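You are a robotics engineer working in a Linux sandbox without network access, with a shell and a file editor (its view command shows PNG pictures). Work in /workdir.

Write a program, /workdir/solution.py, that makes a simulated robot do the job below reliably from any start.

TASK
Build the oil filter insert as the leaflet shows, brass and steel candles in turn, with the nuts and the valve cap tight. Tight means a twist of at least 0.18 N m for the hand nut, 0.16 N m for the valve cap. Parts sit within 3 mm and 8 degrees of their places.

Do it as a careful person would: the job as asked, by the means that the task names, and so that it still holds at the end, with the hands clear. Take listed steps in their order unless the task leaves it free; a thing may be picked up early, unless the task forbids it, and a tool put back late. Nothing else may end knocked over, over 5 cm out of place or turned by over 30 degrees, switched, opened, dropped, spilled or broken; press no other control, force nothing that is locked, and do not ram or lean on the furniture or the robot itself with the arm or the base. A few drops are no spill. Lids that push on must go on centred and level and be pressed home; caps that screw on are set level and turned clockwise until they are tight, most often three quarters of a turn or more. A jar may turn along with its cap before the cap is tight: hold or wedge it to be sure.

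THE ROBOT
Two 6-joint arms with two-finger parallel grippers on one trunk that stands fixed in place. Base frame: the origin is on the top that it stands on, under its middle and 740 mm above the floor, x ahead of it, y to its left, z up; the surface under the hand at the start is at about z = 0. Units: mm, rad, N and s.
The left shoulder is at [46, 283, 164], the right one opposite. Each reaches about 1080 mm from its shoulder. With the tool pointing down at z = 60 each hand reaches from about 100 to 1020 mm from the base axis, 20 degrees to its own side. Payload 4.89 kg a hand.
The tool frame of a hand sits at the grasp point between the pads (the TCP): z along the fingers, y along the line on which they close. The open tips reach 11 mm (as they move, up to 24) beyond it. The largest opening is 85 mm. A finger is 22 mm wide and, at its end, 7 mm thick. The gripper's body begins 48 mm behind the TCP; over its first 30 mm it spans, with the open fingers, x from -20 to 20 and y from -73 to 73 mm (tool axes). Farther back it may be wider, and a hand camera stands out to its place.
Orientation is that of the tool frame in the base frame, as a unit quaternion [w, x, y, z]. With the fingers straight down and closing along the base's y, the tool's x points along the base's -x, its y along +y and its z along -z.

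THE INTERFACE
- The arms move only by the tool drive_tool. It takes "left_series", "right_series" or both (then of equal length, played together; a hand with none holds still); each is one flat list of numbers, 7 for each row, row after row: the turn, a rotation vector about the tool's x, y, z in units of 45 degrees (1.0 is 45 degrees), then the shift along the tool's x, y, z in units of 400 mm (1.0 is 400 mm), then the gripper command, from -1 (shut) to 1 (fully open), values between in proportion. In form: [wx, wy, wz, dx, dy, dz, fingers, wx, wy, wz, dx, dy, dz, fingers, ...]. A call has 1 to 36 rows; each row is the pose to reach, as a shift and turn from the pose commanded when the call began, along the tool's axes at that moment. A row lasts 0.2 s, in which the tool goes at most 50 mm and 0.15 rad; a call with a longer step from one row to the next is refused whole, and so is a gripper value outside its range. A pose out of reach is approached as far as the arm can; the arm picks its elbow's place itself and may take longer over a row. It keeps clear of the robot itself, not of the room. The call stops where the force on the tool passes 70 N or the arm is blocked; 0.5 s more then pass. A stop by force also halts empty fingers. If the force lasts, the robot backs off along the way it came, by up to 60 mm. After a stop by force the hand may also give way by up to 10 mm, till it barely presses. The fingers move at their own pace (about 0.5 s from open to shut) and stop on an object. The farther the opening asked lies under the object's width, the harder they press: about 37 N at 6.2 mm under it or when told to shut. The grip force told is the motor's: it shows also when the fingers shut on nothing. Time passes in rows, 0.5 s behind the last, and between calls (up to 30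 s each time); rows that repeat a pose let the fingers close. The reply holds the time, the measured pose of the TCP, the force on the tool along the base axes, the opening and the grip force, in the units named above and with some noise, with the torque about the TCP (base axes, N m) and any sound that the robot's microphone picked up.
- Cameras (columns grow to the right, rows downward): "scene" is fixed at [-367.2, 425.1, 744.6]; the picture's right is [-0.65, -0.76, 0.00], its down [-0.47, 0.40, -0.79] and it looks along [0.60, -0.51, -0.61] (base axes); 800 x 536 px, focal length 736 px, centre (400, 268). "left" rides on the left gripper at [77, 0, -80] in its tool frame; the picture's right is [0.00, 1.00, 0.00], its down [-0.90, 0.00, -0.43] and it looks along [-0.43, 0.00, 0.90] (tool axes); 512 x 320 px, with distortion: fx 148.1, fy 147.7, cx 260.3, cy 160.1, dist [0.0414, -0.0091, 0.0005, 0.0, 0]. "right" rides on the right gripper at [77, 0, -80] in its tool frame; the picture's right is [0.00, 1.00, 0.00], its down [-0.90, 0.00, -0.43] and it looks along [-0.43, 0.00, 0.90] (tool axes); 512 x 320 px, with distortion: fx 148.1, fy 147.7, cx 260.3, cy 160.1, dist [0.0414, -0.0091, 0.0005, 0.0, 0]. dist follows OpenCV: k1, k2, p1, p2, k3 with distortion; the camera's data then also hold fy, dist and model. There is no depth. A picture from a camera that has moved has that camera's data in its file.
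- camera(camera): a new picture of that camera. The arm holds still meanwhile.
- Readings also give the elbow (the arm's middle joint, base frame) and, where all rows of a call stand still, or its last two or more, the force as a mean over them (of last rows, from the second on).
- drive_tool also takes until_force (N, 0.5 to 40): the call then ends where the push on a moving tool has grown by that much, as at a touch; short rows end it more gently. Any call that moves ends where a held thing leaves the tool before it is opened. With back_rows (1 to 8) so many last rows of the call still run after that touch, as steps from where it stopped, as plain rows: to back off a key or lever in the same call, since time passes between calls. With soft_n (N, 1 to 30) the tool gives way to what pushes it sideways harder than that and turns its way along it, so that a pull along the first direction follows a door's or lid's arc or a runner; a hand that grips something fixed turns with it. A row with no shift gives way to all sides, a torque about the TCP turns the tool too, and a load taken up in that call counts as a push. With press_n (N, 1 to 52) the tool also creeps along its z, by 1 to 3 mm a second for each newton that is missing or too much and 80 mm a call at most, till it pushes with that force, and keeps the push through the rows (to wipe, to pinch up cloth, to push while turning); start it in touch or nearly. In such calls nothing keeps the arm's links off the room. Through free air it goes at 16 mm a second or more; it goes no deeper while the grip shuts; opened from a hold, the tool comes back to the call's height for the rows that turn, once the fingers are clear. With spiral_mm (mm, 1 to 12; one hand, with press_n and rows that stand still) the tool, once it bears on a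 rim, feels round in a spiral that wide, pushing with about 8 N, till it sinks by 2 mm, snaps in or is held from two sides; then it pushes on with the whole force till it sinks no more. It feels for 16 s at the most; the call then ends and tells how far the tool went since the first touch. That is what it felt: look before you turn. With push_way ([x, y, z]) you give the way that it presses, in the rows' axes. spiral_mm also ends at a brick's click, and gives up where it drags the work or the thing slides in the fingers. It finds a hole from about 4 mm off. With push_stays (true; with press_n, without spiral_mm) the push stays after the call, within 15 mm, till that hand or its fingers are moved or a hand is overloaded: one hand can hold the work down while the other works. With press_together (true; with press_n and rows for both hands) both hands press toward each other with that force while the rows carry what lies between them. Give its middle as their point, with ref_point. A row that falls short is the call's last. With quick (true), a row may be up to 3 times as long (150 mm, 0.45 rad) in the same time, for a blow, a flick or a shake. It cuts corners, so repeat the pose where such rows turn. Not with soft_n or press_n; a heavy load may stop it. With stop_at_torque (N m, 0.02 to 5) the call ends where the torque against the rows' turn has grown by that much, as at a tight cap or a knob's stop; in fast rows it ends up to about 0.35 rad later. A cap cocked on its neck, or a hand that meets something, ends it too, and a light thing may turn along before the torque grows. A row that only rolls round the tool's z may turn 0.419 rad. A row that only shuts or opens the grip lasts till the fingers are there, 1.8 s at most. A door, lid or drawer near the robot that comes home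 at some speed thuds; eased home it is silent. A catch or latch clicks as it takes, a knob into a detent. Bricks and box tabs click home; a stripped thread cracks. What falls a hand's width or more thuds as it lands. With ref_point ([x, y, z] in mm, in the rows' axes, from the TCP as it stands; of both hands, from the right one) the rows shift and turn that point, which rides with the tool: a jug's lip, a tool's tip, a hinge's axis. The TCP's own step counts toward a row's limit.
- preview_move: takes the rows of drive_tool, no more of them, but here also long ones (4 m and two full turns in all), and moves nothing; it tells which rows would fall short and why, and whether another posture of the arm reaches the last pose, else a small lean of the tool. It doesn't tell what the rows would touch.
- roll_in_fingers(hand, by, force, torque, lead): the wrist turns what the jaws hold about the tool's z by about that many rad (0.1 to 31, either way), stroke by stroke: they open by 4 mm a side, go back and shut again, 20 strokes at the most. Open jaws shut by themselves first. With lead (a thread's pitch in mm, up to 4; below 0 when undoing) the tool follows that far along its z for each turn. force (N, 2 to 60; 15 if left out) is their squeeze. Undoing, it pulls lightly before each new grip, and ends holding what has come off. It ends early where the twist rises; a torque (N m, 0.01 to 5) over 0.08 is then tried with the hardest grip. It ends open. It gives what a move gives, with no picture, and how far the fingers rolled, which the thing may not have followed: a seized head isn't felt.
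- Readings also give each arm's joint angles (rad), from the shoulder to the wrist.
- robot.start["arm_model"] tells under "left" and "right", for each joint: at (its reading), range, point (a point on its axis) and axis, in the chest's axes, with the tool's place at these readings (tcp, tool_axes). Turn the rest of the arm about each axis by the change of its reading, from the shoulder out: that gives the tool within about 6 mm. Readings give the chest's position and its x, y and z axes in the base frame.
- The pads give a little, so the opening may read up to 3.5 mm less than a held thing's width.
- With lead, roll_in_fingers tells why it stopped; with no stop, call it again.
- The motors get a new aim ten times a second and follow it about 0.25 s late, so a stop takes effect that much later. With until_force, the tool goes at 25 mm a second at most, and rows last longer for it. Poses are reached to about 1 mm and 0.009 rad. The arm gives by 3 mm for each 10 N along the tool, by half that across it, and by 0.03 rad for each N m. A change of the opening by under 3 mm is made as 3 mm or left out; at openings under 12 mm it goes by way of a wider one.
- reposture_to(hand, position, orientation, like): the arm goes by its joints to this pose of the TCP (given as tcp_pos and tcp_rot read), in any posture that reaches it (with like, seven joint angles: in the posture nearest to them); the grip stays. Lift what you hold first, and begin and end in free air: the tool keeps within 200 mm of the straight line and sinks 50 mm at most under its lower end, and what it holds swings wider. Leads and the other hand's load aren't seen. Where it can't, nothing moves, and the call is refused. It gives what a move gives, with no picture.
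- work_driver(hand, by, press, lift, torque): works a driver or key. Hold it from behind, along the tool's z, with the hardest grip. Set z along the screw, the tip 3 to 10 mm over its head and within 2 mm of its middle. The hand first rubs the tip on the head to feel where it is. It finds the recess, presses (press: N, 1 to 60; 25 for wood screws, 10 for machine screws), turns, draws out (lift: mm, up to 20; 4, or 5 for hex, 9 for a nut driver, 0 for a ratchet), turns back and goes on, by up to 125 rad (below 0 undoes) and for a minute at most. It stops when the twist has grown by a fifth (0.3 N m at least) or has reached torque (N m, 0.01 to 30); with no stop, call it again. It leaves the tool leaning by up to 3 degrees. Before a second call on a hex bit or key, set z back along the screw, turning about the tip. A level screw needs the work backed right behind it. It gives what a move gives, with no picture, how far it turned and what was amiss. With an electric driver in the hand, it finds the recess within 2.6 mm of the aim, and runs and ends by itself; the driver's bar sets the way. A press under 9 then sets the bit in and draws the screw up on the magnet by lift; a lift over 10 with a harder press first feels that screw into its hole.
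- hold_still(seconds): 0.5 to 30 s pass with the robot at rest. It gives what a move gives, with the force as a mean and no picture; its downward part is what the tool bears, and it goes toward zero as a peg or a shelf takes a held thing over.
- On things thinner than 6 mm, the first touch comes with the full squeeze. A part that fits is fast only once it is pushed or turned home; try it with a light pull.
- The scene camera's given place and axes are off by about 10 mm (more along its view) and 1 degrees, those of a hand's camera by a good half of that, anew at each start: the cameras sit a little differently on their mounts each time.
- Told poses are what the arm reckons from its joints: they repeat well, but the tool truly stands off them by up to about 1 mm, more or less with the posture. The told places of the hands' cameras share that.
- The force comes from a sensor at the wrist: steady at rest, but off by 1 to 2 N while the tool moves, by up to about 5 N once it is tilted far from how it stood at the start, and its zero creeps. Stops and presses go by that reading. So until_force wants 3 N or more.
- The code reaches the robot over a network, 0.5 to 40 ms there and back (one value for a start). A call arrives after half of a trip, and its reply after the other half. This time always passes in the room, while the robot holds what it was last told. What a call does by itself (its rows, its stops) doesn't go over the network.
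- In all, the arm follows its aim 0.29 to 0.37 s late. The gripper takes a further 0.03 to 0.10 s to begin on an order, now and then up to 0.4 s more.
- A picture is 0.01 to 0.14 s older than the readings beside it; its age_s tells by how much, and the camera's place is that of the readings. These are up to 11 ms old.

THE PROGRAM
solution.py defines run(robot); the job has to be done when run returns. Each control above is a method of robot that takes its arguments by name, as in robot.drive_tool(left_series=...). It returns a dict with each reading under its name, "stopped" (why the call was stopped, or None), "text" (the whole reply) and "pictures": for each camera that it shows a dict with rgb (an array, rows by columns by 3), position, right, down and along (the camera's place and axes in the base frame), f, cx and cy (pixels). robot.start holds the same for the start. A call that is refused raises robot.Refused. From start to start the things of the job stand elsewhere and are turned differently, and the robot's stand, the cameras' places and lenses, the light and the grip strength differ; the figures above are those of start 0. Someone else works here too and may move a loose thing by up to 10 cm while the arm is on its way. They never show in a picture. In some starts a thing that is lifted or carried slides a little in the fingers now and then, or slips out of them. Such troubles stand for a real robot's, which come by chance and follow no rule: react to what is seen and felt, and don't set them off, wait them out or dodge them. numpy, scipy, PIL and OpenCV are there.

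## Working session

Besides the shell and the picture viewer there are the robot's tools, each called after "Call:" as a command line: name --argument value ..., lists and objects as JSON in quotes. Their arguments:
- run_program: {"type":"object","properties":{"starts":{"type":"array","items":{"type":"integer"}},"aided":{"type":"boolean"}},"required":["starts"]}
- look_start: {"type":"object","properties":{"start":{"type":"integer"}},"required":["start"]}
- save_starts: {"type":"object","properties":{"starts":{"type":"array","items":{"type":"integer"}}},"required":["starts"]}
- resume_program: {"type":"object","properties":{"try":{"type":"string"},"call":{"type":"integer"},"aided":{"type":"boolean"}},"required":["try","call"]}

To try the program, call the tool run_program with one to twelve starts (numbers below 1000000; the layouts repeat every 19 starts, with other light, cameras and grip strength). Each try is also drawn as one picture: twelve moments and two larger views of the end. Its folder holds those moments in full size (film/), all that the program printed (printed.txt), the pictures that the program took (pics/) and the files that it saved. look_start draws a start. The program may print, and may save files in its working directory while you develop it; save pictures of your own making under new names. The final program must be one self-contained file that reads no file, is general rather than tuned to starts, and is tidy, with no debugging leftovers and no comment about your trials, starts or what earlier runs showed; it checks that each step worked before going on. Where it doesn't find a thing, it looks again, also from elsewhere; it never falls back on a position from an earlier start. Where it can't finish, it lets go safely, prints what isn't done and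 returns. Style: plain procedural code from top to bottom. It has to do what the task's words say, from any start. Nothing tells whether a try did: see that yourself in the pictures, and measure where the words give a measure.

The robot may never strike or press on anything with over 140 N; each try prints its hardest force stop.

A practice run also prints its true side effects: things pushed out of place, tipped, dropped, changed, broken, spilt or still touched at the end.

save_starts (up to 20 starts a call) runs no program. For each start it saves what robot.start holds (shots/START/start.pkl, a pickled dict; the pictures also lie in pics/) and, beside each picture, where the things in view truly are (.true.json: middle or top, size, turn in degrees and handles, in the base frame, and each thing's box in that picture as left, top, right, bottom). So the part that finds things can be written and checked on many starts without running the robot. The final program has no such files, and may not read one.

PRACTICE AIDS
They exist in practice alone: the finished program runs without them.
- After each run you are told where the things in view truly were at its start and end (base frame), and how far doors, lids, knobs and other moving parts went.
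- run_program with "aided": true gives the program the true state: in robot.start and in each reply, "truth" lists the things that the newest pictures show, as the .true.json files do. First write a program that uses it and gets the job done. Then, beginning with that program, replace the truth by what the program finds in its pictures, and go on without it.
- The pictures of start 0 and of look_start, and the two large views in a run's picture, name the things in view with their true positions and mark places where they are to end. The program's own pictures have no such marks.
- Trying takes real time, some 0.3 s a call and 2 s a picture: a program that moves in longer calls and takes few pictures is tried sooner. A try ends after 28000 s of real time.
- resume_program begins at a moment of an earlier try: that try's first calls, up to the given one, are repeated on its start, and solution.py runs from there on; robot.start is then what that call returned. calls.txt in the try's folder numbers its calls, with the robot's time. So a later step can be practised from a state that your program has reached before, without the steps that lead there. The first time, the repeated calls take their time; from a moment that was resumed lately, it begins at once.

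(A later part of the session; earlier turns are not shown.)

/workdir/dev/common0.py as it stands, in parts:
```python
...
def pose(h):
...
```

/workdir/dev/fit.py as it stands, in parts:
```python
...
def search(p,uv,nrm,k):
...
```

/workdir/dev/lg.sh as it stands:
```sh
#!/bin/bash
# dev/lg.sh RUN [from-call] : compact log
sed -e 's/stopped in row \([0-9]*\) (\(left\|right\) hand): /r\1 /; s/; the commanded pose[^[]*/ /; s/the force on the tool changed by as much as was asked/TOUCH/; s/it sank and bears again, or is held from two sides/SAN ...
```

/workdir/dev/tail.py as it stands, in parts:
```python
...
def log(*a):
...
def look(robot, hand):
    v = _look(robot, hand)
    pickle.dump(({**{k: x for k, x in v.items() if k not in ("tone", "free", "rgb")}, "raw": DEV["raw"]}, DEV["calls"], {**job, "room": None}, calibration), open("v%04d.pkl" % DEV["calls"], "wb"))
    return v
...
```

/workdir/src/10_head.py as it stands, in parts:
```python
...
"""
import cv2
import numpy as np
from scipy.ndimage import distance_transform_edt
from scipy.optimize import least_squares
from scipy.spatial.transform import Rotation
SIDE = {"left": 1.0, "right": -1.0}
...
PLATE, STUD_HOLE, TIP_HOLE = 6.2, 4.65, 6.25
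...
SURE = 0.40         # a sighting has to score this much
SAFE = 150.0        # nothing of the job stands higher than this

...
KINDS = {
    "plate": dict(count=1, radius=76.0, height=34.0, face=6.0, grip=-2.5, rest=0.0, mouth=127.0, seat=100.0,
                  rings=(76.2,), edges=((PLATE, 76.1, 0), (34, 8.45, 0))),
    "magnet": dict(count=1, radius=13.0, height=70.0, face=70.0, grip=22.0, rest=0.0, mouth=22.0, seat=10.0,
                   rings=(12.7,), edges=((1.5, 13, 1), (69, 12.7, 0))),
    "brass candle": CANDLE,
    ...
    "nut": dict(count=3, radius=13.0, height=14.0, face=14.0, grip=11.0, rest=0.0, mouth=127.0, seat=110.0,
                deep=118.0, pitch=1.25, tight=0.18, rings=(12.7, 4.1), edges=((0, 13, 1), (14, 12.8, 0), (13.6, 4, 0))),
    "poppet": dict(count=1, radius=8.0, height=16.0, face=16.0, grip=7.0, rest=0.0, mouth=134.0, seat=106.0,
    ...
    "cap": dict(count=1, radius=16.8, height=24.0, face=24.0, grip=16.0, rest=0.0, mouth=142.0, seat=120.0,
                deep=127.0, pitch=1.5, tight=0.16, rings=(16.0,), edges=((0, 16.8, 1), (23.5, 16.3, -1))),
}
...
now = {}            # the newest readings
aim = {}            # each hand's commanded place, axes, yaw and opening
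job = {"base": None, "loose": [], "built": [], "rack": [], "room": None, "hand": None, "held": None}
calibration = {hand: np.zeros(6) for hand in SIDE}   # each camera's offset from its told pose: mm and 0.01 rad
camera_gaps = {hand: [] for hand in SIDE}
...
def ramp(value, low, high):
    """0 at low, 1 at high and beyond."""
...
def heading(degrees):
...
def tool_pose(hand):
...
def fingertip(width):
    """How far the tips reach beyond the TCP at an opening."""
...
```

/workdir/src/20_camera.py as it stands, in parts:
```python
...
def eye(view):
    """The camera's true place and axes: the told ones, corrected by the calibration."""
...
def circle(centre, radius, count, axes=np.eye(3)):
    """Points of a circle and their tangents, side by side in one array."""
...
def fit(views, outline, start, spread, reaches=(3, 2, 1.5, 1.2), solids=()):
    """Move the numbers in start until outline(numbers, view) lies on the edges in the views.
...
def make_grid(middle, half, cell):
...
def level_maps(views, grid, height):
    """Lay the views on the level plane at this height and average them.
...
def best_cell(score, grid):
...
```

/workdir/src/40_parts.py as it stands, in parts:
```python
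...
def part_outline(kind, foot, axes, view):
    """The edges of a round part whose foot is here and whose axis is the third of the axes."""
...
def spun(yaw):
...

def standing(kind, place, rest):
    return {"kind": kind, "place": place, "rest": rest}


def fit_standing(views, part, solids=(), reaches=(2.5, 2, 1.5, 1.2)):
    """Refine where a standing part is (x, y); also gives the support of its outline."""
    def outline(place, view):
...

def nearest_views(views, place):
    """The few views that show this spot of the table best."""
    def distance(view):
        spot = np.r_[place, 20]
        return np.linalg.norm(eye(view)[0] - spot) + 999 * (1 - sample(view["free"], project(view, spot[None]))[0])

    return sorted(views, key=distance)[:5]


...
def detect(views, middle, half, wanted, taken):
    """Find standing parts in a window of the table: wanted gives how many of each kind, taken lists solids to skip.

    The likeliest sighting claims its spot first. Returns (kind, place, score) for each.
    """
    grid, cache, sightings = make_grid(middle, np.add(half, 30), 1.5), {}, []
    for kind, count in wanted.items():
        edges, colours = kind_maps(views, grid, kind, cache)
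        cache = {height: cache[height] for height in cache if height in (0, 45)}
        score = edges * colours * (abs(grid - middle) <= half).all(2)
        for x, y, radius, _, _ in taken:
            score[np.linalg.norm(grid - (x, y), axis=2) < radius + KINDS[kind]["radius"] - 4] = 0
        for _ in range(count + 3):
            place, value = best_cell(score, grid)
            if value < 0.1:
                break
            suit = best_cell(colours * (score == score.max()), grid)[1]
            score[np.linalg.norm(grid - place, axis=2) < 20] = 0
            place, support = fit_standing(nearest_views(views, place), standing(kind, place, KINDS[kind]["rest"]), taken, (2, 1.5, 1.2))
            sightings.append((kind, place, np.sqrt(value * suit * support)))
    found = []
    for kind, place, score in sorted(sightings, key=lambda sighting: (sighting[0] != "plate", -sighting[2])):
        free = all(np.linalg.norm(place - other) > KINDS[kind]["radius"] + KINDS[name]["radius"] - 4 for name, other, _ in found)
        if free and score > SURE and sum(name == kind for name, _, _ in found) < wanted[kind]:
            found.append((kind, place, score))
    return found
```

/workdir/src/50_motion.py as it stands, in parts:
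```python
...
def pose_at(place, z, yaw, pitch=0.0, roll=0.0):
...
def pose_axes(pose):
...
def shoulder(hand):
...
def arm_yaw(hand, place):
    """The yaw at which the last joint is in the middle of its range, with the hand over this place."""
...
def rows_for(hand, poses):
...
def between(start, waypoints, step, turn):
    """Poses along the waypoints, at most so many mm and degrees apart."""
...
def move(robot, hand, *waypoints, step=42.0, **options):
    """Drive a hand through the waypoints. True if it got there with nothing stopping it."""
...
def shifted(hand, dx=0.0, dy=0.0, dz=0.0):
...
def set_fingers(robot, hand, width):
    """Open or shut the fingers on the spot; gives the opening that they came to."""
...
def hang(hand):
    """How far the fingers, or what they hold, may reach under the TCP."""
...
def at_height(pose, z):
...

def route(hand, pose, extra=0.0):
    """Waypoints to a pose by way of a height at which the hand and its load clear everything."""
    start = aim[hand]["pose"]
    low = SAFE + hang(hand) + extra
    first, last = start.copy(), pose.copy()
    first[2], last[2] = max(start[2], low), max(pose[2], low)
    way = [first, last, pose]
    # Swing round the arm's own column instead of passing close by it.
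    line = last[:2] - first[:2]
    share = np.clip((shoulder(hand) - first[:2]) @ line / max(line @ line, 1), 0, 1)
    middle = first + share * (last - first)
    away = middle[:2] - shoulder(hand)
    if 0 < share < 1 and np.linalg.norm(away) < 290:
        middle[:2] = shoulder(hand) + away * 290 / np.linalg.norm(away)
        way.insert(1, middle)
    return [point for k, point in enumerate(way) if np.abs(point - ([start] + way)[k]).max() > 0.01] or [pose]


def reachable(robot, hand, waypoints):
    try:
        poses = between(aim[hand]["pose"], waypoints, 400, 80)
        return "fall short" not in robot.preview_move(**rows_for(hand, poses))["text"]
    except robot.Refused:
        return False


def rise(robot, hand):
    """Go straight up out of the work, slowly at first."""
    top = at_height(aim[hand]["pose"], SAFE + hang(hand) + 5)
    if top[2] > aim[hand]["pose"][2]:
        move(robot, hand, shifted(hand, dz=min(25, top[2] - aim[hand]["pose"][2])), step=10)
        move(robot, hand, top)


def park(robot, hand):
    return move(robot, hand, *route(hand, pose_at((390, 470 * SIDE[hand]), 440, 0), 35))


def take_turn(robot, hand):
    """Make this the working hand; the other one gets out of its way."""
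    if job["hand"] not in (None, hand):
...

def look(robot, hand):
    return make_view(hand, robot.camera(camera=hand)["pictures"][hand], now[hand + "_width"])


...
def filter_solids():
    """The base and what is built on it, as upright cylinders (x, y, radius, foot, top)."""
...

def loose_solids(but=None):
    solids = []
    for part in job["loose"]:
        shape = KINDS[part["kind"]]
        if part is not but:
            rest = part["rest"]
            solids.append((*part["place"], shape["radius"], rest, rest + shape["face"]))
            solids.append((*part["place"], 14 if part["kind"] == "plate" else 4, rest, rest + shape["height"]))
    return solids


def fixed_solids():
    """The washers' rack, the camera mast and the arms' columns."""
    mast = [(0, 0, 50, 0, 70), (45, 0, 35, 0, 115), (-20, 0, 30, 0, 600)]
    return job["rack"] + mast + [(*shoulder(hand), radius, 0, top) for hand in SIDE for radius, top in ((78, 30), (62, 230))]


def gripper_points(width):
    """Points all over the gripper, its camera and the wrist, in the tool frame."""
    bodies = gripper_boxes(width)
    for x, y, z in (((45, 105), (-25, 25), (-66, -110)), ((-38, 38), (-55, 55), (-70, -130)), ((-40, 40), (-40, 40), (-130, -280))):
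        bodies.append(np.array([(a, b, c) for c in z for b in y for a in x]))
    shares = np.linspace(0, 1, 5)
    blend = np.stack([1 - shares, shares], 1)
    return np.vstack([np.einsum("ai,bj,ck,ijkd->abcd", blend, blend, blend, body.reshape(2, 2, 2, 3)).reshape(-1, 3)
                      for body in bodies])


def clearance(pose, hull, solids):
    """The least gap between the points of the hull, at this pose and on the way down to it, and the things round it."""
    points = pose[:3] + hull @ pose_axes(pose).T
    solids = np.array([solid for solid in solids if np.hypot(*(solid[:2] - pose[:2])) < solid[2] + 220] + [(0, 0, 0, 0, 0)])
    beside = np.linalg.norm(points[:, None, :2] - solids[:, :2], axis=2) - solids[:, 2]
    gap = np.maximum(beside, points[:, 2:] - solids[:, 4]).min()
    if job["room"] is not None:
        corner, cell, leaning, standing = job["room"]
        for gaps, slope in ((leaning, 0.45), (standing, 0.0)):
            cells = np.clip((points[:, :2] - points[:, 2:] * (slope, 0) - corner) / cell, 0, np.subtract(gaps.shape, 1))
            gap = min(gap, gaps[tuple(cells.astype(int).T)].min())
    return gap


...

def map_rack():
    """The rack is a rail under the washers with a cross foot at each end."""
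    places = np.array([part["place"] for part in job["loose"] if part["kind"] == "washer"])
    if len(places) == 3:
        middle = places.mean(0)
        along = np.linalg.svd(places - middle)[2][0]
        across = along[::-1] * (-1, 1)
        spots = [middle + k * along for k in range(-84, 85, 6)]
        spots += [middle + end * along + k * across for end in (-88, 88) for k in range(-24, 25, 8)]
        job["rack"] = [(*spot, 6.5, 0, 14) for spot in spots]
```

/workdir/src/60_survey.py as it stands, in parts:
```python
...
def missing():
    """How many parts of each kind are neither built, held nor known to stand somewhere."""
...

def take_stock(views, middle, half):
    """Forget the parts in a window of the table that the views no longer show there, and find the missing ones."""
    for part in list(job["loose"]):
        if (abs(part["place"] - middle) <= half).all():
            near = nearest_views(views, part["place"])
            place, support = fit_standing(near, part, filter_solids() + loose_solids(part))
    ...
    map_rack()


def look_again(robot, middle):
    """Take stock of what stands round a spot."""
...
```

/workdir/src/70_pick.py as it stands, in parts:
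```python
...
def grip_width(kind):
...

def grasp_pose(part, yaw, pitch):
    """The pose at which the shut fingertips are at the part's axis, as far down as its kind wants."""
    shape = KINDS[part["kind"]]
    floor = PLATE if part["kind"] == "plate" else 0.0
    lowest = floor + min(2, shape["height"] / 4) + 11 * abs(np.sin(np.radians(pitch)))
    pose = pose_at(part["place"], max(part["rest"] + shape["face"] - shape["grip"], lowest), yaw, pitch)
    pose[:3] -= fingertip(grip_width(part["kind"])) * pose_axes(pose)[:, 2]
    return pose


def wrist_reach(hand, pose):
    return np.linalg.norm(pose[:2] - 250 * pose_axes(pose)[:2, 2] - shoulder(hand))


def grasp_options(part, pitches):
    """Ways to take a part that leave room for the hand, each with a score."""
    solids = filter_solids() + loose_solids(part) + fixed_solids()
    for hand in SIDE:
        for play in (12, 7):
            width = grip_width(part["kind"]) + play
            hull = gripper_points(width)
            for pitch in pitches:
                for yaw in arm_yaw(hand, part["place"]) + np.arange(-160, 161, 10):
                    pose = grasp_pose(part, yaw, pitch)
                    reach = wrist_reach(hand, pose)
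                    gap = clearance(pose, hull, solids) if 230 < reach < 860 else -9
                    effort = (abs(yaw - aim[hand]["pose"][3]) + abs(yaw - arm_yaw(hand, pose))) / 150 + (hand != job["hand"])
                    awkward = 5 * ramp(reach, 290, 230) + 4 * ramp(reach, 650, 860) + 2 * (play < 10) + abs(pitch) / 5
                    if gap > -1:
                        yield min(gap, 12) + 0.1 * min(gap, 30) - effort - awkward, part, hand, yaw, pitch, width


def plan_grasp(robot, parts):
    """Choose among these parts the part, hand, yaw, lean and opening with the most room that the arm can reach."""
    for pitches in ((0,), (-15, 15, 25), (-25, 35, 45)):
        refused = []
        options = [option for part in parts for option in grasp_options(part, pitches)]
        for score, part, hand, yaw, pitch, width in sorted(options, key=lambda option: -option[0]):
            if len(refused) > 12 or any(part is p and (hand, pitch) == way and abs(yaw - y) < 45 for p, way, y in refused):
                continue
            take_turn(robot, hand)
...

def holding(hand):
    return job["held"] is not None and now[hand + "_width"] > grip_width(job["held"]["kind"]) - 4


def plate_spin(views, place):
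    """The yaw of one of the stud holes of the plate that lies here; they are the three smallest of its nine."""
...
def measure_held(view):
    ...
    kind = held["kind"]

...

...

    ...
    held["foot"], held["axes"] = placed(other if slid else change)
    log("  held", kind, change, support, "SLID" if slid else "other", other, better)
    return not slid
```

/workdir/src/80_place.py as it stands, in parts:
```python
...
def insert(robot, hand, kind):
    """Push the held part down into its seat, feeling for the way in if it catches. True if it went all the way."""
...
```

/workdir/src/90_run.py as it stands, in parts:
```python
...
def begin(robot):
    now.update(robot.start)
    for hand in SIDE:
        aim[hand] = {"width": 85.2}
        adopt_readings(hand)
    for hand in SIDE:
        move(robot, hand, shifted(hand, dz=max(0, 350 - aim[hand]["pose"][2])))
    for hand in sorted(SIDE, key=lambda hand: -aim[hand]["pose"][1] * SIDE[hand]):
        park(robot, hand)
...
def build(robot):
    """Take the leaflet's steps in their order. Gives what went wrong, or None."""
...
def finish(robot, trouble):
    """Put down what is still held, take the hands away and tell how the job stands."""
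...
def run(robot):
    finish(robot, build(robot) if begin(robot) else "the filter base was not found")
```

View /tmp/o.png

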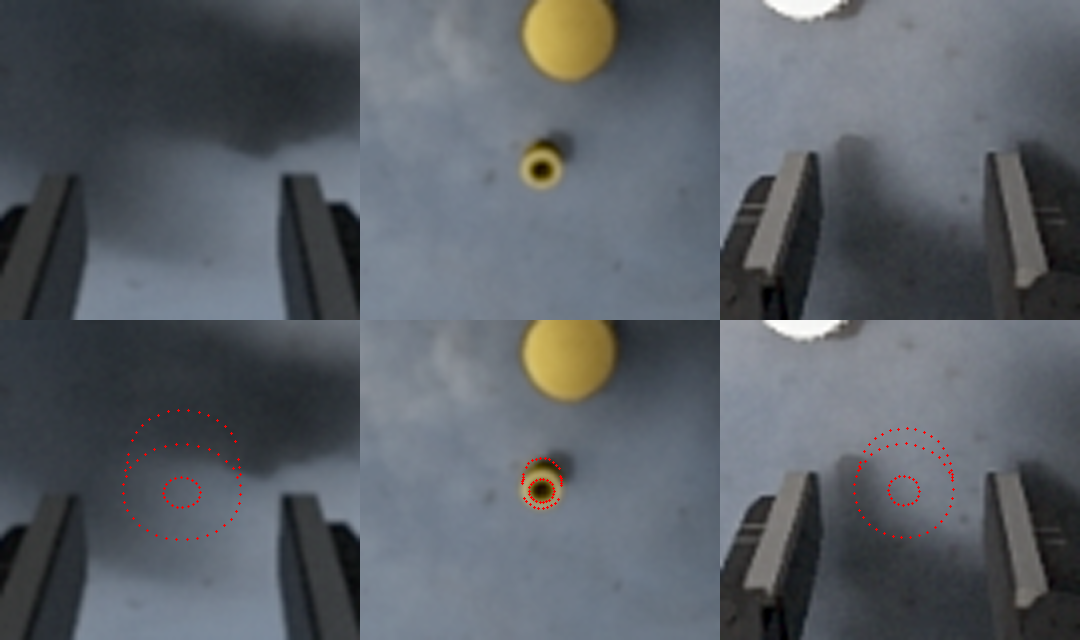

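```bash
cd /workdir && cp -r src /tmp/src_021 && python3 - <<'E'
import re
p='src/50_motion.py'; s=open(p).read()
a=s.index('def route(hand, pose'); b=s.index('def look(robot, hand)')
s=s[:a]+'''def route(hand, pose, extra=0.0):
    """Waypoints to a pose by way of a height that clears the work and stays under the parked hand."""
    start = aim[hand]["pose"]
    first, last = (at_height(end, np.clip(end[2], SAFE + hang(hand) + extra, 300)) for end in (start, pose))
    # The hand crosses over and turns well in front of the leaflet, and swings round the arm's own column.
    near, far = (np.r_[min(end[0], 520), end[1:]] for end in (first, last))
    way = [first, near, far, last, pose]
    line = far[:2] - near[:2]
    share = np.clip((shoulder(hand) - near[:2]) @ line / max(line @ line, 1), 0, 1)
    middle = near + share * (far - near)
    away = middle[:2] - shoulder(hand)
    if 0 < share < 1 and np.linalg.norm(away) < 300:
        middle[:2] = shoulder(hand) + away * 300 / np.linalg.norm(away)
        way.insert(2, middle)
    return [point for k, point in enumerate(way) if np.abs(point - ([start] + way)[k]).max() > 0.01] or [pose]


def reachable(robot, hand, waypoints):
    """Whether the arm can follow the waypoints, and keeps off the room and the other arm with all that it carries."""
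    hull, solids = gripper_points(aim[hand]["width"]), robot_solids(hand)
    if job["held"] and hand == job["hand"]:
        hull = np.vstack([hull, circle(job["held"]["foot"], KINDS[job["held"]["kind"]]["radius"], 24, job["held"]["axes"])[:, :3]])
    if any(clearance(hand, pose, hull, solids) < -1 for pose in between(waypoints[0], waypoints, 30, 15)[1:]):
        log("  no room on the way", hand, waypoints[-1])
        return False
    try:
        poses = between(aim[hand]["pose"], waypoints, 400, 80)
        return "fall short" not in robot.preview_move(**rows_for(hand, poses))["text"]
    except robot.Refused:
        return False


def rise(robot, hand):
    """Go straight up out of the work, slowly at first."""
    top = at_height(aim[hand]["pose"], SAFE + hang(hand) + 5)
    if top[2] > aim[hand]["pose"][2]:
        move(robot, hand, shifted(hand, dz=min(25, top[2] - aim[hand]["pose"][2])), step=10)
        move(robot, hand, top)


def park_pose(hand):
    """High over the table, with the upper arm upright and its housing turned away from the work."""
    return pose_at((411, 222 * SIDE[hand]), 620, 0)


def park(robot, hand):
    return any(move(robot, hand, *route(hand, park_pose(hand), extra)) for extra in (35, 100))


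def take_turn(robot, hand):
    """Make this the working hand; the other one gets out of its way."""
    if job["hand"] not in (None, hand):
        park(robot, job["hand"])
    job["hand"] = hand


'''+s[b:]
a=s.index('def fixed_solids()'); b=s.index('def gripper_points(')
s=s[:a]+'''def robot_solids(hand):
    """The camera mast, and the column, shoulder and upper arm of the arm that is parked while this hand works."""
    other = "left" if hand == "right" else "right"
    inward = heading(arm_yaw(other, park_pose(other)) - 90 * SIDE[other])
    return [(0, 0, 50, 0, 70), (45, 0, 35, 0, 115), (-20, 0, 30, 0, 600), (*shoulder(other), 78, 0, 30),
            *[(*(shoulder(other) + offset * inward), 62, 0, 650) for offset in (0, 80, 155)]]


def all_solids(hand, but=None):
    return filter_solids() + loose_solids(but) + job["rack"] + robot_solids(hand)


'''+s[b:]
a=s.index('def clearance('); b=s.index('def map_rack(')
s=s[:a]+'''def arm_balls(hand, pose):
    """The elbow and the two ends of the wrist at this pose, as balls (x, y, z, radius)."""
    back = -pose_axes(pose)[:, 2]
    wrist = pose[:3] + 242 * back
    yaw = arm_yaw(hand, wrist)
    ahead, left = np.r_[heading(yaw), 0], np.r_[heading(yaw + 90), 0]
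    link = np.cross(left, back) / np.linalg.norm(np.cross(left, back))
    root = np.r_[shoulder(hand), 164]
    out, up = (wrist - 100 * link - root) @ ahead, (wrist - 100 * link - root)[2]
    span = np.hypot(out, up)
    slope = np.arctan2(up, out) + np.arccos(np.clip((425 ** 2 + span ** 2 - 392 ** 2) / (2 * 425 * span), -1, 1))
    elbow = root + 425 * (np.cos(slope) * ahead + (0, 0, np.sin(slope))) - 27 * SIDE[hand] * left
    return np.array([(*elbow, 57), (*(root + out * ahead + (0, 0, up) + 13 * SIDE[hand] * left), 43), (*(wrist + 10 * link), 42)])


def room_gaps(points):
    """How far each point is from the wall on the right and its two ribs, the post behind the table, and the leaflet."""
    x, y, z = points.T
    ribs = [np.hypot(np.maximum(abs(x - at) - 28, 0), np.maximum(y - job["edge"], 0)) for at in (-246, 515)]
    foot, yaw, half = job["leaflet"]
    behind, aside = ((points[:, :2] - foot) @ heading(yaw + turn) for turn in (0, 90))
    leaflet = np.max([abs(aside) - half, 0.47 * z - 0.88 * behind, z - 270], 0)
    return np.min([y - job["edge"] + 68, *ribs, 668 - x, leaflet], 0)


def clearance(hand, pose, hull, solids):
    """The least gap between the arm with this hull, at this pose and on the way down to it, and the things round it."""
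    balls = np.vstack([np.insert(pose[:3] + hull @ pose_axes(pose).T, 3, 0, axis=1), arm_balls(hand, pose)])
    solids = np.array([solid for solid in solids if np.hypot(*(solid[:2] - pose[:2])) < solid[2] + 420] + [(0, 0, 0, 0, 0)])
    beside = np.linalg.norm(balls[:, None, :2] - solids[:, :2], axis=2) - solids[:, 2]
    things = np.maximum(beside, balls[:, 2:3] - solids[:, 4]).min(1) - balls[:, 3]
    table = (balls[:, 2] - balls[:, 3])[np.r_[hull[:, 2] < -40, [True] * 3]]
    return min(things.min(), table.min() - 4, (room_gaps(balls[:, :3]) - balls[:, 3]).min() - 5)


def map_room(views):
    """Find the table's right edge, where the wall begins, and the foot of the leaflet, which is 420 mm wide."""
    grid = make_grid((480, -150), (280, 650), 4.0)
    table = level_maps(views, grid, 0.0)["blue"]
    ys = grid[0, :, 1]
    job["edge"] = min(job["edge"], max(ys[(table[grid[:, 0, 0] < 460].mean(0) < 0.15) & (ys < -400)], default=ys[0]) + 4)
    spots, sightings = make_grid((0, 0), (40, 248), 4.0), []
    for yaw in range(-8, 9):
        behind, aside = spots @ heading(yaw), abs(spots @ heading(yaw + 90))
        pattern = (abs(behind) < 30) * (aside < 240) * np.where((behind > 0) & (aside < 210), -1, 1)
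        score = cv2.filter2D(table, -1, pattern.astype(np.float32)) * (abs(grid[..., 0] - 540) < 90)
        sightings.append((*best_cell(score, grid), yaw))
    foot, _, yaw = max(sightings, key=lambda sighting: sighting[1])
    job["leaflet"] = (foot, yaw, 212)
    log("room", job["edge"], job["leaflet"])


'''+s[b:]
open(p,'w').write(s)

p='src/10_head.py'; s=open(p).read()
s=s.replace('from scipy.ndimage import distance_transform_edt\n','')
s=s.replace('''job = {"base": None, "loose": [], "built": [], "rack": [], "room": None, "hand": None, "held": None}
''','''# Till they are seen, the table's right edge counts as near and the leaflet as wide as the table.
job = {"base": None, "loose": [], "built": [], "rack": [], "failed": [], "hand": None, "held": None,
       "edge": -515.0, "leaflet": (np.array([510.0, 0.0]), 0, 999)}
''')
open(p,'w').write(s)

p='src/90_run.py'; s=open(p).read()
s=s.replace('''    for hand in SIDE:
        move(robot, hand, shifted(hand, dz=max(0, 350 - aim[hand]["pose"][2])))
''','')
s=s.replace('key=lambda hand: -aim[hand]["pose"][1] * SIDE[hand])','key=lambda hand: aim[hand]["pose"][1] * SIDE[hand])')
s=s.replace('''    finish(robot, build(robot) if begin(robot) else "the filter base was not found")''','''    try:
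        trouble = build(robot) if begin(robot) else "the filter base was not found"
    except robot.Refused as refusal:
        log("CRASH", refusal)
        trouble = "a move was refused (%s)" % refusal
    finish(robot, trouble)''')
open(p,'w').write(s)
E
sed -i 's/{\*\*job, "room": None}/job/' dev/tail.py; grep -n "fixed_solids\|clearance(" src/*.py; python3 - <<'E'
from PIL import Image
im=Image.open('/workdir/shots/1/pics/000_scene.png'); print(im.size)
E
```

```text
src/50_motion.py:125:    if any(clearance(hand, pose, hull, solids) < -1 for pose in between(waypoints[0], waypoints, 30, 15)[1:]):
src/50_motion.py:252:def clearance(hand, pose, hull, solids):
src/70_pick.py:24:    solids = filter_solids() + loose_solids(part) + fixed_solids()
src/70_pick.py:33:                    gap = clearance(pose, hull, solids) if 230 < reach < 860 else -9
src/80_place.py:24:    solids = filter_solids() + loose_solids() + fixed_solids()
src/80_place.py:33:            if 270 < wrist_reach(hand, low) < 800 and clearance(low, hull, solids) > 8 and reachable(robot, hand, route(hand, low)):
src/80_place.py:55:    solids = [solid for solid in filter_solids() if np.hypot(*(solid[:2] - place)) > 1] + loose_solids() + fixed_solids()
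src/80_place.py:61:        gap = clearance(carrying_pose(place, depth, yaw), hull, solids)
(800, 536)
```

View /workdir/shots/13/pics/000_scene.png

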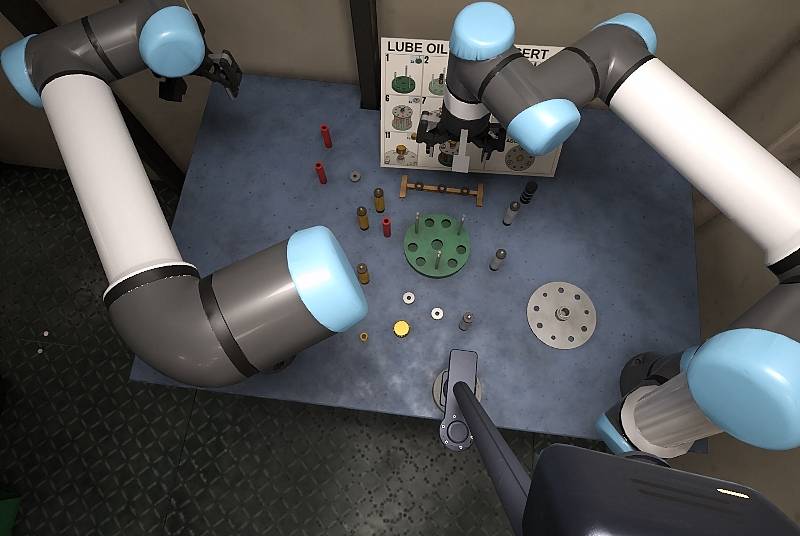

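```bash
cd /workdir && python3 - <<'E'
import re,glob,collections,numpy as np
seat=collections.defaultdict(list); held=collections.defaultdict(list); turns=collections.defaultdict(list); seen=collections.defaultdict(list); filt=[]
for f in sorted(glob.glob('runs/021_*/log.txt')):
    tot=0;kind=None;last=None; n=0
    for l in open(f):
        m=re.search(r'seated (.*?) \[.*\] ([\d.]+)',l)
        if m:
            seat[m[1]].append(float(m[2]))
            if tot: turns[m[1]].append(round(tot/6.283,1))
            tot=0
        m=re.search(r'held (.*?) \[.*?\] ([\d.]+)',l)
        if m: held[m[1]].append(float(m[2]))
        m=re.search(r'\] grasp (.*?) \[',l)
        if m: kind=m[1]; n=0; tot=0; last=None
        m=re.search(r' seen \[.*\] ([\d.]+)',l)
        if m: seen[kind,n].append(float(m[1])); n+=1
        m=re.search(r' filter \[.*\] ([\d.]+)',l)
        if m: filt.append(float(m[1]))
        m=re.search(r'roll (-?[\d.]+) twist (-?[\d.]+)',l)
        if m:
            a,t=float(m[1]),float(m[2])
            if a>0: tot+= a if last is None else t-last
            last=t
q=lambda v:np.round(np.r_[sorted(v)[:3],np.median(v)],2)
for k in seat: print(k,'seat',q(seat[k]),'held',q(held[k]),'seen',q(seen[k,0]),q(seen[k,1]))
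print(dict(turns)); print(q(filt))
E
grep -l "FILTER" runs/*/log.txt; W=170 dev/lg.sh 021_start26 | grep -A24 "place cap"
```

```text
magnet seat [0.61 0.73 0.74 0.77] held [0.53 0.55 0.56 0.66] seen [0.69 0.75 0.81 0.86] [0.5  0.52 0.63 0.66]
brass candle seat [0.68 0.71 0.73 0.85] held [0.44 0.65 0.79 0.9 ] seen [0.74 0.78 0.81 0.86] [0.84 0.87 0.88 0.9 ]
steel candle seat [0.61 0.62 0.68 0.78] held [0.44 0.55 0.76 0.88] seen [0.68 0.68 0.68 0.79] [0.72 0.75 0.76 0.84]
spacer seat [0.59 0.63 0.68 0.82] held [0.64 0.65 0.67 0.82] seen [0.73 0.86 0.86 0.94] [0.75 0.79 0.79 0.9 ]
plate seat [0.92 0.93 0.93 0.94] held [0.14 0.85 0.88 0.93] seen [0.94 0.94 0.95 0.98] [0.79 0.81 0.84 0.95]
washer seat [0.51 0.61 0.68 0.78] held [0.6  0.6  0.66 0.74] seen [0.54 0.56 0.58 0.66] [0.52 0.56 0.57 0.75]
nut seat [0.4  0.47 0.51 0.65] held [0.34 0.43 0.44 0.52] seen [0.61 0.79 0.81 0.92] [0.11 0.14 0.56 0.74]
poppet seat [0. 0. 0. 0.] held [0.51 0.6  0.61 0.61] seen [0.85 0.85 0.86 0.88] [0.52 0.66 0.68 0.78]
spring seat [0.66 0.69 0.73 0.73] held [0.36 0.47 0.66 0.66] seen [0.32 0.41 0.57 0.7 ] [0.59 0.7  0.75 0.8 ]
cap seat [0.76 0.79 0.8  0.8 ] held [0.79 0.95 0.95 0.95] seen [0.73 0.73 0.83 0.88] [0.84 0.88 0.91 0.92]
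{'nut': [6.1, 6.1, 6.1, 6.0, 6.0, 6.0, 6.1, 6.0, 6.4, 6.1, 6.0, 6.1, 6.1, 6.2, 6.0, 6.1, 6.1, 6.1, 6.1, 6.1], 'cap': [3.0, 3.0, 3.0, 3.0, 3.0]}
[0.54 0.59 0.6  0.85]
runs/019_start23/log.txt
[614] place cap None 16 gap 14.60
[616] held cap [-0.03 0.29 -0.11 -0. -0.03 0. ] 0.95 other [ 0.18 0.29 0.04 -0.12 -3.65 0. ] 0.98
[616] filter [0.1 0.12 0.02] 0.88
[617] off [333.45 -26.4 146.01]
[618] first [333.41 -26.29 127.61] [-1.3, 2.8, 4.3]
[619] roll 3.95 twist 2.90 [334.1 -26.9 157.4] [2.1, 2.2, 5.0] 0.04 33.60 28.60 None
[621] roll -5.80 twist -2.90 [333. -26.1 150.2] [-1.0, 0.2, 0.6] 0.01 44.00 0.10 None
[623] roll 5.80 twist 2.90 [333.2 -26.3 149. ] [-0.5, 0.1, 0.6] 0.05 33.20 28.70 None
[625] roll -5.80 twist -2.90 [333.2 -26.2 153. ] [-0.7, 0.2, -0.2] 0.01 44.00 0.00 None
[627] roll 5.80 twist 2.90 [333.3 -26.4 151. ] [-0.2, 0.0, -0.4] 0.02 33.60 28.80 None
[629] roll -5.80 twist -2.90 [333.4 -26.3 153.2] [-0.7, 0.0, 0.1] 0.00 43.60 0.00 None
[631] roll 5.80 twist 0.25 [333.3 -26.3 152. ] [-0.9, 1.3, -0.1] -0.21 33.60 28.50 r10 the torque grew by the amount asked 
[633] roll -0.29 twist -0.05 [333.3 -26.3 153.1] [-0.8, -0.4, -0.1] -0.01 43.60 0.00 None
[635] roll 1.70 twist 0.25 [333.3 -26.2 153.2] [-0.9, 0.1, 0.0] -0.28 33.60 28.30 r8 the torque grew by the amount asked 
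[639] seated cap [ 0.55 -1.48 0.28] 0.80
[639] filter [-0.08 0.15 0.03] 0.91
[640] end clock 952.80 real 1702
[640] == checkpoint cpend.pkl clock 952.80 real 1702
```

```bash
cd /workdir && dev/lg.sh 019_start23 | grep -B6 -A3 FILTER | head -24; dev/lg.sh 021_start27 198 222 | cut -c1-170; dev/lg.sh 021_start27 | grep checkpoint | tail -3; dev/lg.sh 021_start20 | grep -B3 SLID | cut -c1-150 | head -24
```

```text
[219] seen [0.41 0.1 ] 0.85
[221] seen [-0.08 -0.15] 0.79
[223] shut 18.10 41.00 [-0.43 0. 79.6 ]
[225] place spacer 0 8 gap 7.80
[227] held [ 0.21 -0.21 0.79 0.04 0.22 0. ] [ 0.02 -0.25 80.39] 0.61
[227] filter [ 0.13 0.14 -0.18] 0.27
[239] FILTER found [ 332.07 -109.26 118.23] 0.54 was [ 332.27 -109.61 118.09]
[239] PLACE FAILED 18.10 [ 332.5 -109.3 260.4]
[240] place spacer 0 8 gap 8.00
[242] held [ 0.19 -0.32 0.63 0.05 0.28 0. ] [ 0.06 -0.37 80.23] 0.54
[242] filter [0.62 0.63 0.36] 0.31
[254] FILTER found [ 331.94 -109.36 118.17] 0.55 was [ 332.07 -109.26 118.23]
[254] PLACE FAILED 18.10 [ 332. -109. 259.5]
[255] place spacer 0 8 gap 8.00
[257] held [ 0.23 -0.32 0.75 0.07 0.14 0. ] [-0.05 -0.39 80.35] 0.56
[257] filter [0.15 0.31 0.81] 0.31
[269] FILTER found [ 331.88 -109.35 118.27] 0.53 was [ 331.94 -109.36 118.17]
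[269] PLACE FAILED 18.10 [ 332. -108.9 260. ]
[270] place spacer 0 8 gap 8.00
[272] held [ 0.16 -0.33 0.6 0.07 0.22 0. ] [-0.03 -0.42 80.2 ] 0.54
[272] filter [0.23 0.07 0.27] 0.30
[284] FILTER found [ 332.06 -109.3 118.4 ] 0.51 was [ 331.88 -109.35 118.27]
[284] PLACE FAILED 18.10 [ 332. -109.2 259.9]
[285] place spacer 0 8 gap 7.90
[199] grasp steel candle [ 240.11 -258.98] right 28 0 34.00 score 10.60 refused 5
[201] seen [ 0.31 -0.13] 0.88
[203] seen [-0.21 -0.05] 0.88
[205] shut 21.80 21.70 [ 0.19 -0. 93.9 ]
[206] stop right [ 240.21 -259.15 113.35 28.4 0. 0. ] [ 240.3 -259.1 113.5] r3 the held thing left the tool [-0.4, 0.2, -0.4]
[206] PICK FAILED True 0.00
[221] found missing {'steel candle': 1}
[172] == checkpoint cp5.pkl clock 224.80 real 226
[191] == checkpoint cp6.pkl clock 249.40 real 246
[523] == checkpoint cpend.pkl clock 568.60 real 517
[101] seen [-0.22 0.22] 0.90
[103] shut 22.00 26.80 [-0.24 0. 93.8 ]
[105] place brass candle 40 7 gap 9.00
[107] held brass candle [ 0.26 0.83 0.37 -0.09 0.67 0. ] 0.44 SLID [ 0.08 0.64 16.04 -1.12 0.15 0. ] 0.97
--
[124] place brass candle 40 7 gap 8.90
[126] held brass candle [ 0.55 -0.2 1.68 -0.02 -0.39 0. ] 0.96 other [ 0.18 -0.18 2.31 -0.09 -0.3 0. ] 0.95
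[126] filter [ 0.27 -0.05 -0.13] 0.86
[128] held brass candle [ 0.25 -0.01 0.12 0.02 1.06 0. ] 0.65 SLID [ 0.49 -0.23 4.34 -0.11 -0.61 0. ] 0.95
```

```bash
cd /workdir && python3 - <<'E'
p='src/40_parts.py'; s=open(p).read()
a=s.index('def standing('); b=s.index('def nearest_views(')
s=s[:a]+'''def loose_part(kind, place, rest, way=None):
    """A part that rests at this place and height. If it lies on its side, way is the yaw from its foot to its top."""
    return {"kind": kind, "place": place, "rest": rest, "way": way}


def part_pose(part):
    """A loose part's foot and axes."""
    shape, spot = KINDS[part["kind"]], np.r_[part["place"], part["rest"]]
    if part["way"] is None:
        return spot, np.eye(3)
    axes = spun(part["way"])[:, ::-1] * (-1, 1, 1)
    return spot + (0, 0, shape["radius"]) - shape["face"] / 2 * axes[:, 2], axes


def fit_loose(views, part, solids=(), reaches=(2.5, 2, 1.5, 1.2)):
    """The part as the views show it near where it is thought to be, and the support of its outline."""
    def moved(change):
        return {**part, "place": part["place"] + change[:2], "way": None if part["way"] is None else part["way"] + change[2]}

    change, support = fit(views, lambda change, view: part_outline(part["kind"], *part_pose(moved(change)), view),
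                          np.zeros(3), (5, 5, 8 * (part["way"] is not None)), reaches, solids)
    return moved(change), support


'''+s[b:]
s=s.replace('''            place, support = fit_standing(nearest_views(views, place), standing(kind, place, KINDS[kind]["rest"]), taken, (2, 1.5, 1.2))
            sightings.append((kind, place, np.sqrt(value * suit * support)))
    found = []
    for kind, place, score in sorted(sightings, key=lambda sighting: (sighting[0] != "plate", -sighting[2])):
        free = all(np.linalg.norm(place - other) > KINDS[kind]["radius"] + KINDS[name]["radius"] - 4 for name, other, _ in found)
        if free and score > SURE and sum(name == kind for name, _, _ in found) < wanted[kind]:
            found.append((kind, place, score))
    return found''','''            part, support = fit_loose(nearest_views(views, place), loose_part(kind, place, KINDS[kind]["rest"]), taken, (2, 1.5, 1.2))
            sightings.append((part, np.sqrt(value * suit * support)))
    found = []
    for part, score in sorted(sightings, key=lambda sighting: (sighting[0]["kind"] != "plate", -sighting[1])):
        kind = part["kind"]
        free = all(np.linalg.norm(part["place"] - other["place"]) > KINDS[kind]["radius"] + KINDS[other["kind"]]["radius"] - 4 for other in found)
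        if free and score > SURE and sum(other["kind"] == kind for other in found) < wanted[kind]:
            log("   found", kind, part["place"], part["way"], score)
            found.append(part)
    return found''')
open(p,'w').write(s)

p='src/50_motion.py'; s=open(p).read()
a=s.index('def loose_solids('); b=s.index('def robot_solids(')
s=s[:a]+'''def part_solids(part):
    shape, rest = KINDS[part["kind"]], part["rest"]
    if part["way"] is None:
        return [(*part["place"], shape["radius"], rest, rest + shape["face"]),
                (*part["place"], 14 if part["kind"] == "plate" else 4, rest, rest + shape["height"])]
    foot, axes = part_pose(part)
    return [(*(foot + along * axes[:, 2])[:2], shape["radius"] + 1, rest, rest + 2 * shape["radius"])
            for along in np.arange(5, shape["height"], 7)]


def loose_solids(but=None):
    return [solid for part in job["loose"] if part is not but for solid in part_solids(part)]


'''+s[b:]
s=s.replace('''for part in job["loose"] if part["kind"] == "washer"])''','''for part in job["loose"] if part["rest"] == KINDS["washer"]["rest"]])''')
open(p,'w').write(s)

p='src/60_survey.py'; s=open(p).read()
a=s.index('            near = nearest_views(views, part["place"])'); b=s.index('    map_rack()')
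s=s[:a]+'''            seen, support = fit_loose(nearest_views(views, part["place"]), part, filter_solids() + loose_solids(part))
            if support < 0.35 or np.linalg.norm(seen["place"] - part["place"]) > 4:
                log("GONE", part, seen["place"], support)
                forget(part)
    job["loose"] += detect(views, middle, half, missing(), filter_solids()[:1] + loose_solids())
    log("stock: missing", missing())
'''+s[b:]
s=s.replace('''def take_stock(''','''def forget(part):
    job["loose"] = [other for other in job["loose"] if other is not part]


def take_stock(''')
open(p,'w').write(s)

p='src/70_pick.py'; s=open(p).read()
a=s.index('def grasp_pose('); b=s.index('def holding(')
s=s[:a]+'''def grasp_pose(part, yaw, pitch):
    """The pose at which the shut fingertips are at the part's axis, as far down as its kind wants.

    A part that lies is taken across its middle, at the yaw along it that is nearest to the one given.
    """
    shape, lean = KINDS[part["kind"]], abs(np.sin(np.radians(pitch)))
    lowest = PLATE * (part["kind"] == "plate") + min(2, shape["height"] / 4) + 11 * lean
    if part["way"] is None:
        pose = pose_at(part["place"], max(part["rest"] + shape["face"] - shape["grip"], lowest), yaw, pitch)
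    else:
        foot, axes = part_pose(part)
        pose = pose_at(foot + max(shape["face"] / 2 - 8 * lean, 9) * axes[:, 2], max(shape["radius"] - 6, lowest),
                       yaw + (part["way"] - yaw + 90) % 180 - 90, pitch)
    pose[:3] -= fingertip(grip_width(part["kind"])) * pose_axes(pose)[:, 2]
    return pose


def wrist_reach(hand, pose):
    return np.linalg.norm(pose[:2] - 250 * pose_axes(pose)[:2, 2] - shoulder(hand))


def grasp_yaws(hand, part, pitch):
    """The yaws to choose from. A lying part can be stood up only by a hand that leans toward its top."""
    middle = arm_yaw(hand, part["place"])
    if part["way"] is None:
        return middle + np.arange(-160, 161, 10)
    return [yaw for yaw in part["way"] + np.arange(-720, 721, 360 if pitch else 180) if abs(yaw - middle) < 165]


def grasp_options(part, pitches):
    """Ways to take a part that leave room for the arm and haven't failed twice, each with a score."""
    for hand, pitch, play in product(SIDE, pitches, (12, 7)):
        failed = [yaw for place, lean, yaw in job["failed"] if lean == pitch and np.linalg.norm(place - part["place"]) < 8]
        width = grip_width(part["kind"]) + play
        hull, solids = gripper_points(width), all_solids(hand, part)
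        for yaw in grasp_yaws(hand, part, pitch) if len(failed) < 2 else ():
            pose = grasp_pose(part, yaw, pitch)
            reach = wrist_reach(hand, pose)
            gap = clearance(hand, pose, hull, solids) if 230 < reach < 860 else -9
            effort = (abs(yaw - aim[hand]["pose"][3]) + abs(yaw - arm_yaw(hand, pose))) / 150 + (hand != job["hand"])
            awkward = 5 * ramp(reach, 290, 230) + 4 * ramp(reach, 650, 860) + 2 * (play < 10) + abs(pitch) / 5
            if gap > -1:
                again = 8 * any(abs(yaw - other) < 50 for other in failed)
                yield min(gap, 12) + 0.1 * min(gap, 30) - effort - awkward - again, part, hand, yaw, pitch, width


def plan_grasp(robot, parts):
    """Choose among these parts the part, hand, yaw, lean and opening with the most room that the arm can reach."""
    for standing, lying in (((0,), ()), ((-15, 15, 25), (RAISING,)), ((-25, 35, 45), (0,))):
        refused = []
        options = [option for part in parts for option in grasp_options(part, standing if part["way"] is None else lying)]
        for score, part, hand, yaw, pitch, width in sorted(options, key=lambda option: -option[0]):
            if len(refused) > 12 or any(part is p and (hand, pitch) == way and abs(yaw - y) < 45 for p, way, y in refused):
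                continue
            take_turn(robot, hand)
            aim[hand]["width"] = width
            pose = grasp_pose(part, yaw, pitch)
            if reachable(robot, hand, route(hand, pose, max(pose[2], 60))):
                log("grasp", part["kind"], part["place"], part["way"], hand, round(yaw), pitch, width, "score", score, "refused", len(refused))
                return part, hand, yaw, pitch, width
            refused.append((part, (hand, pitch), yaw))
    return None


def approach(robot, part, hand, yaw, pitch):
    """Come down round a part in two looks. Gives the views, or None if the part isn't there or the way is blocked."""
    views, over = [], max(solid[4] for solid in part_solids(part)) + 34
    if not move(robot, hand, *route(hand, at_height(grasp_pose(part, yaw, pitch), SAFE + 25))):
        return None
    for reaches, least in (((4, 3, 2, 1.5, 1.2), 0.22), ((2.5, 2, 1.5, 1.2), 0.35)):
        if views and not move(robot, hand, at_height(grasp_pose(part, yaw, pitch), over), step=6, until_force=8):
            return None
        views.append(look(robot, hand))
        seen, support = fit_loose(views[-1:], part, filter_solids() + loose_solids(part), reaches)
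        log(" seen", seen["place"] - part["place"], support)
        if support < least:
            return None
        part.update(seen)
    pose = grasp_pose(part, yaw, pitch)
    return views if move(robot, hand, at_height(pose, over - 5), pose, step=5, until_force=6) else None


def pick(robot, kind):
    """Take a part of this kind and lift it a little. True if the working hand then holds it."""
    plan = plan_grasp(robot, [part for part in job["loose"] if part["kind"] == kind])
    if plan is None:
        log("NO GRASP", kind)
        job["loose"], job["failed"] = [part for part in job["loose"] if part["kind"] != kind], []
        return False
    part, hand, yaw, pitch, width = plan
    views = approach(robot, part, hand, yaw, pitch)
    forget(part)
    if views and abs(set_fingers(robot, hand, 0) - grip_width(kind)) < 2:
        (tool, axes), (foot, own) = tool_pose(hand), part_pose(part)
        foot = axes.T @ (foot - tool) * (1, 0, 1)
        own = axes.T @ (spun(plate_spin(views, part["place"])) if kind == "plate" else own)
        log(" shut", now[hand + "_width"], now[hand + "_finger_force"], foot)
        job["held"] = {"kind": kind, "foot": foot, "axes": own, "taken": (foot, own), "leans": own[2, 2] > -0.99}
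        move(robot, hand, shifted(hand, dz=20), step=10)
        if holding(hand):
            return True
    log("PICK FAILED", bool(views), now[hand + "_width"])
    job["held"] = None
    job["failed"].append((part["place"], pitch, yaw))
    set_fingers(robot, hand, width)
    rise(robot, hand)
    look_again(robot, part["place"])
    return False


'''+s[b:]
s=s.replace('''    log("  held", kind, change, support, "SLID" if slid else "other", other, better)
    return not slid''','''    log("  held", kind, change, support, "SLID" if slid else "other", other, better)
    return not slid and support > 0.25''')
open(p,'w').write(s)

p='src/10_head.py'; s=open(p).read()
s=s.replace('import cv2\n','from itertools import product\n\nimport cv2\n',1)
s=s.replace('''SAFE = 150.0 ''','''RAISING = 55        # the hand's lean as it takes a lying part in order to stand it up
SAFE = 150.0 ''')
s=s.replace('pitch=1.25, tight=0.18,','pitch=1.25, turns=6, tight=0.18,').replace('pitch=1.5, tight=0.16,','pitch=1.5, turns=3, tight=0.16,')
open(p,'w').write(s)
E
```

```text
(no output)
```

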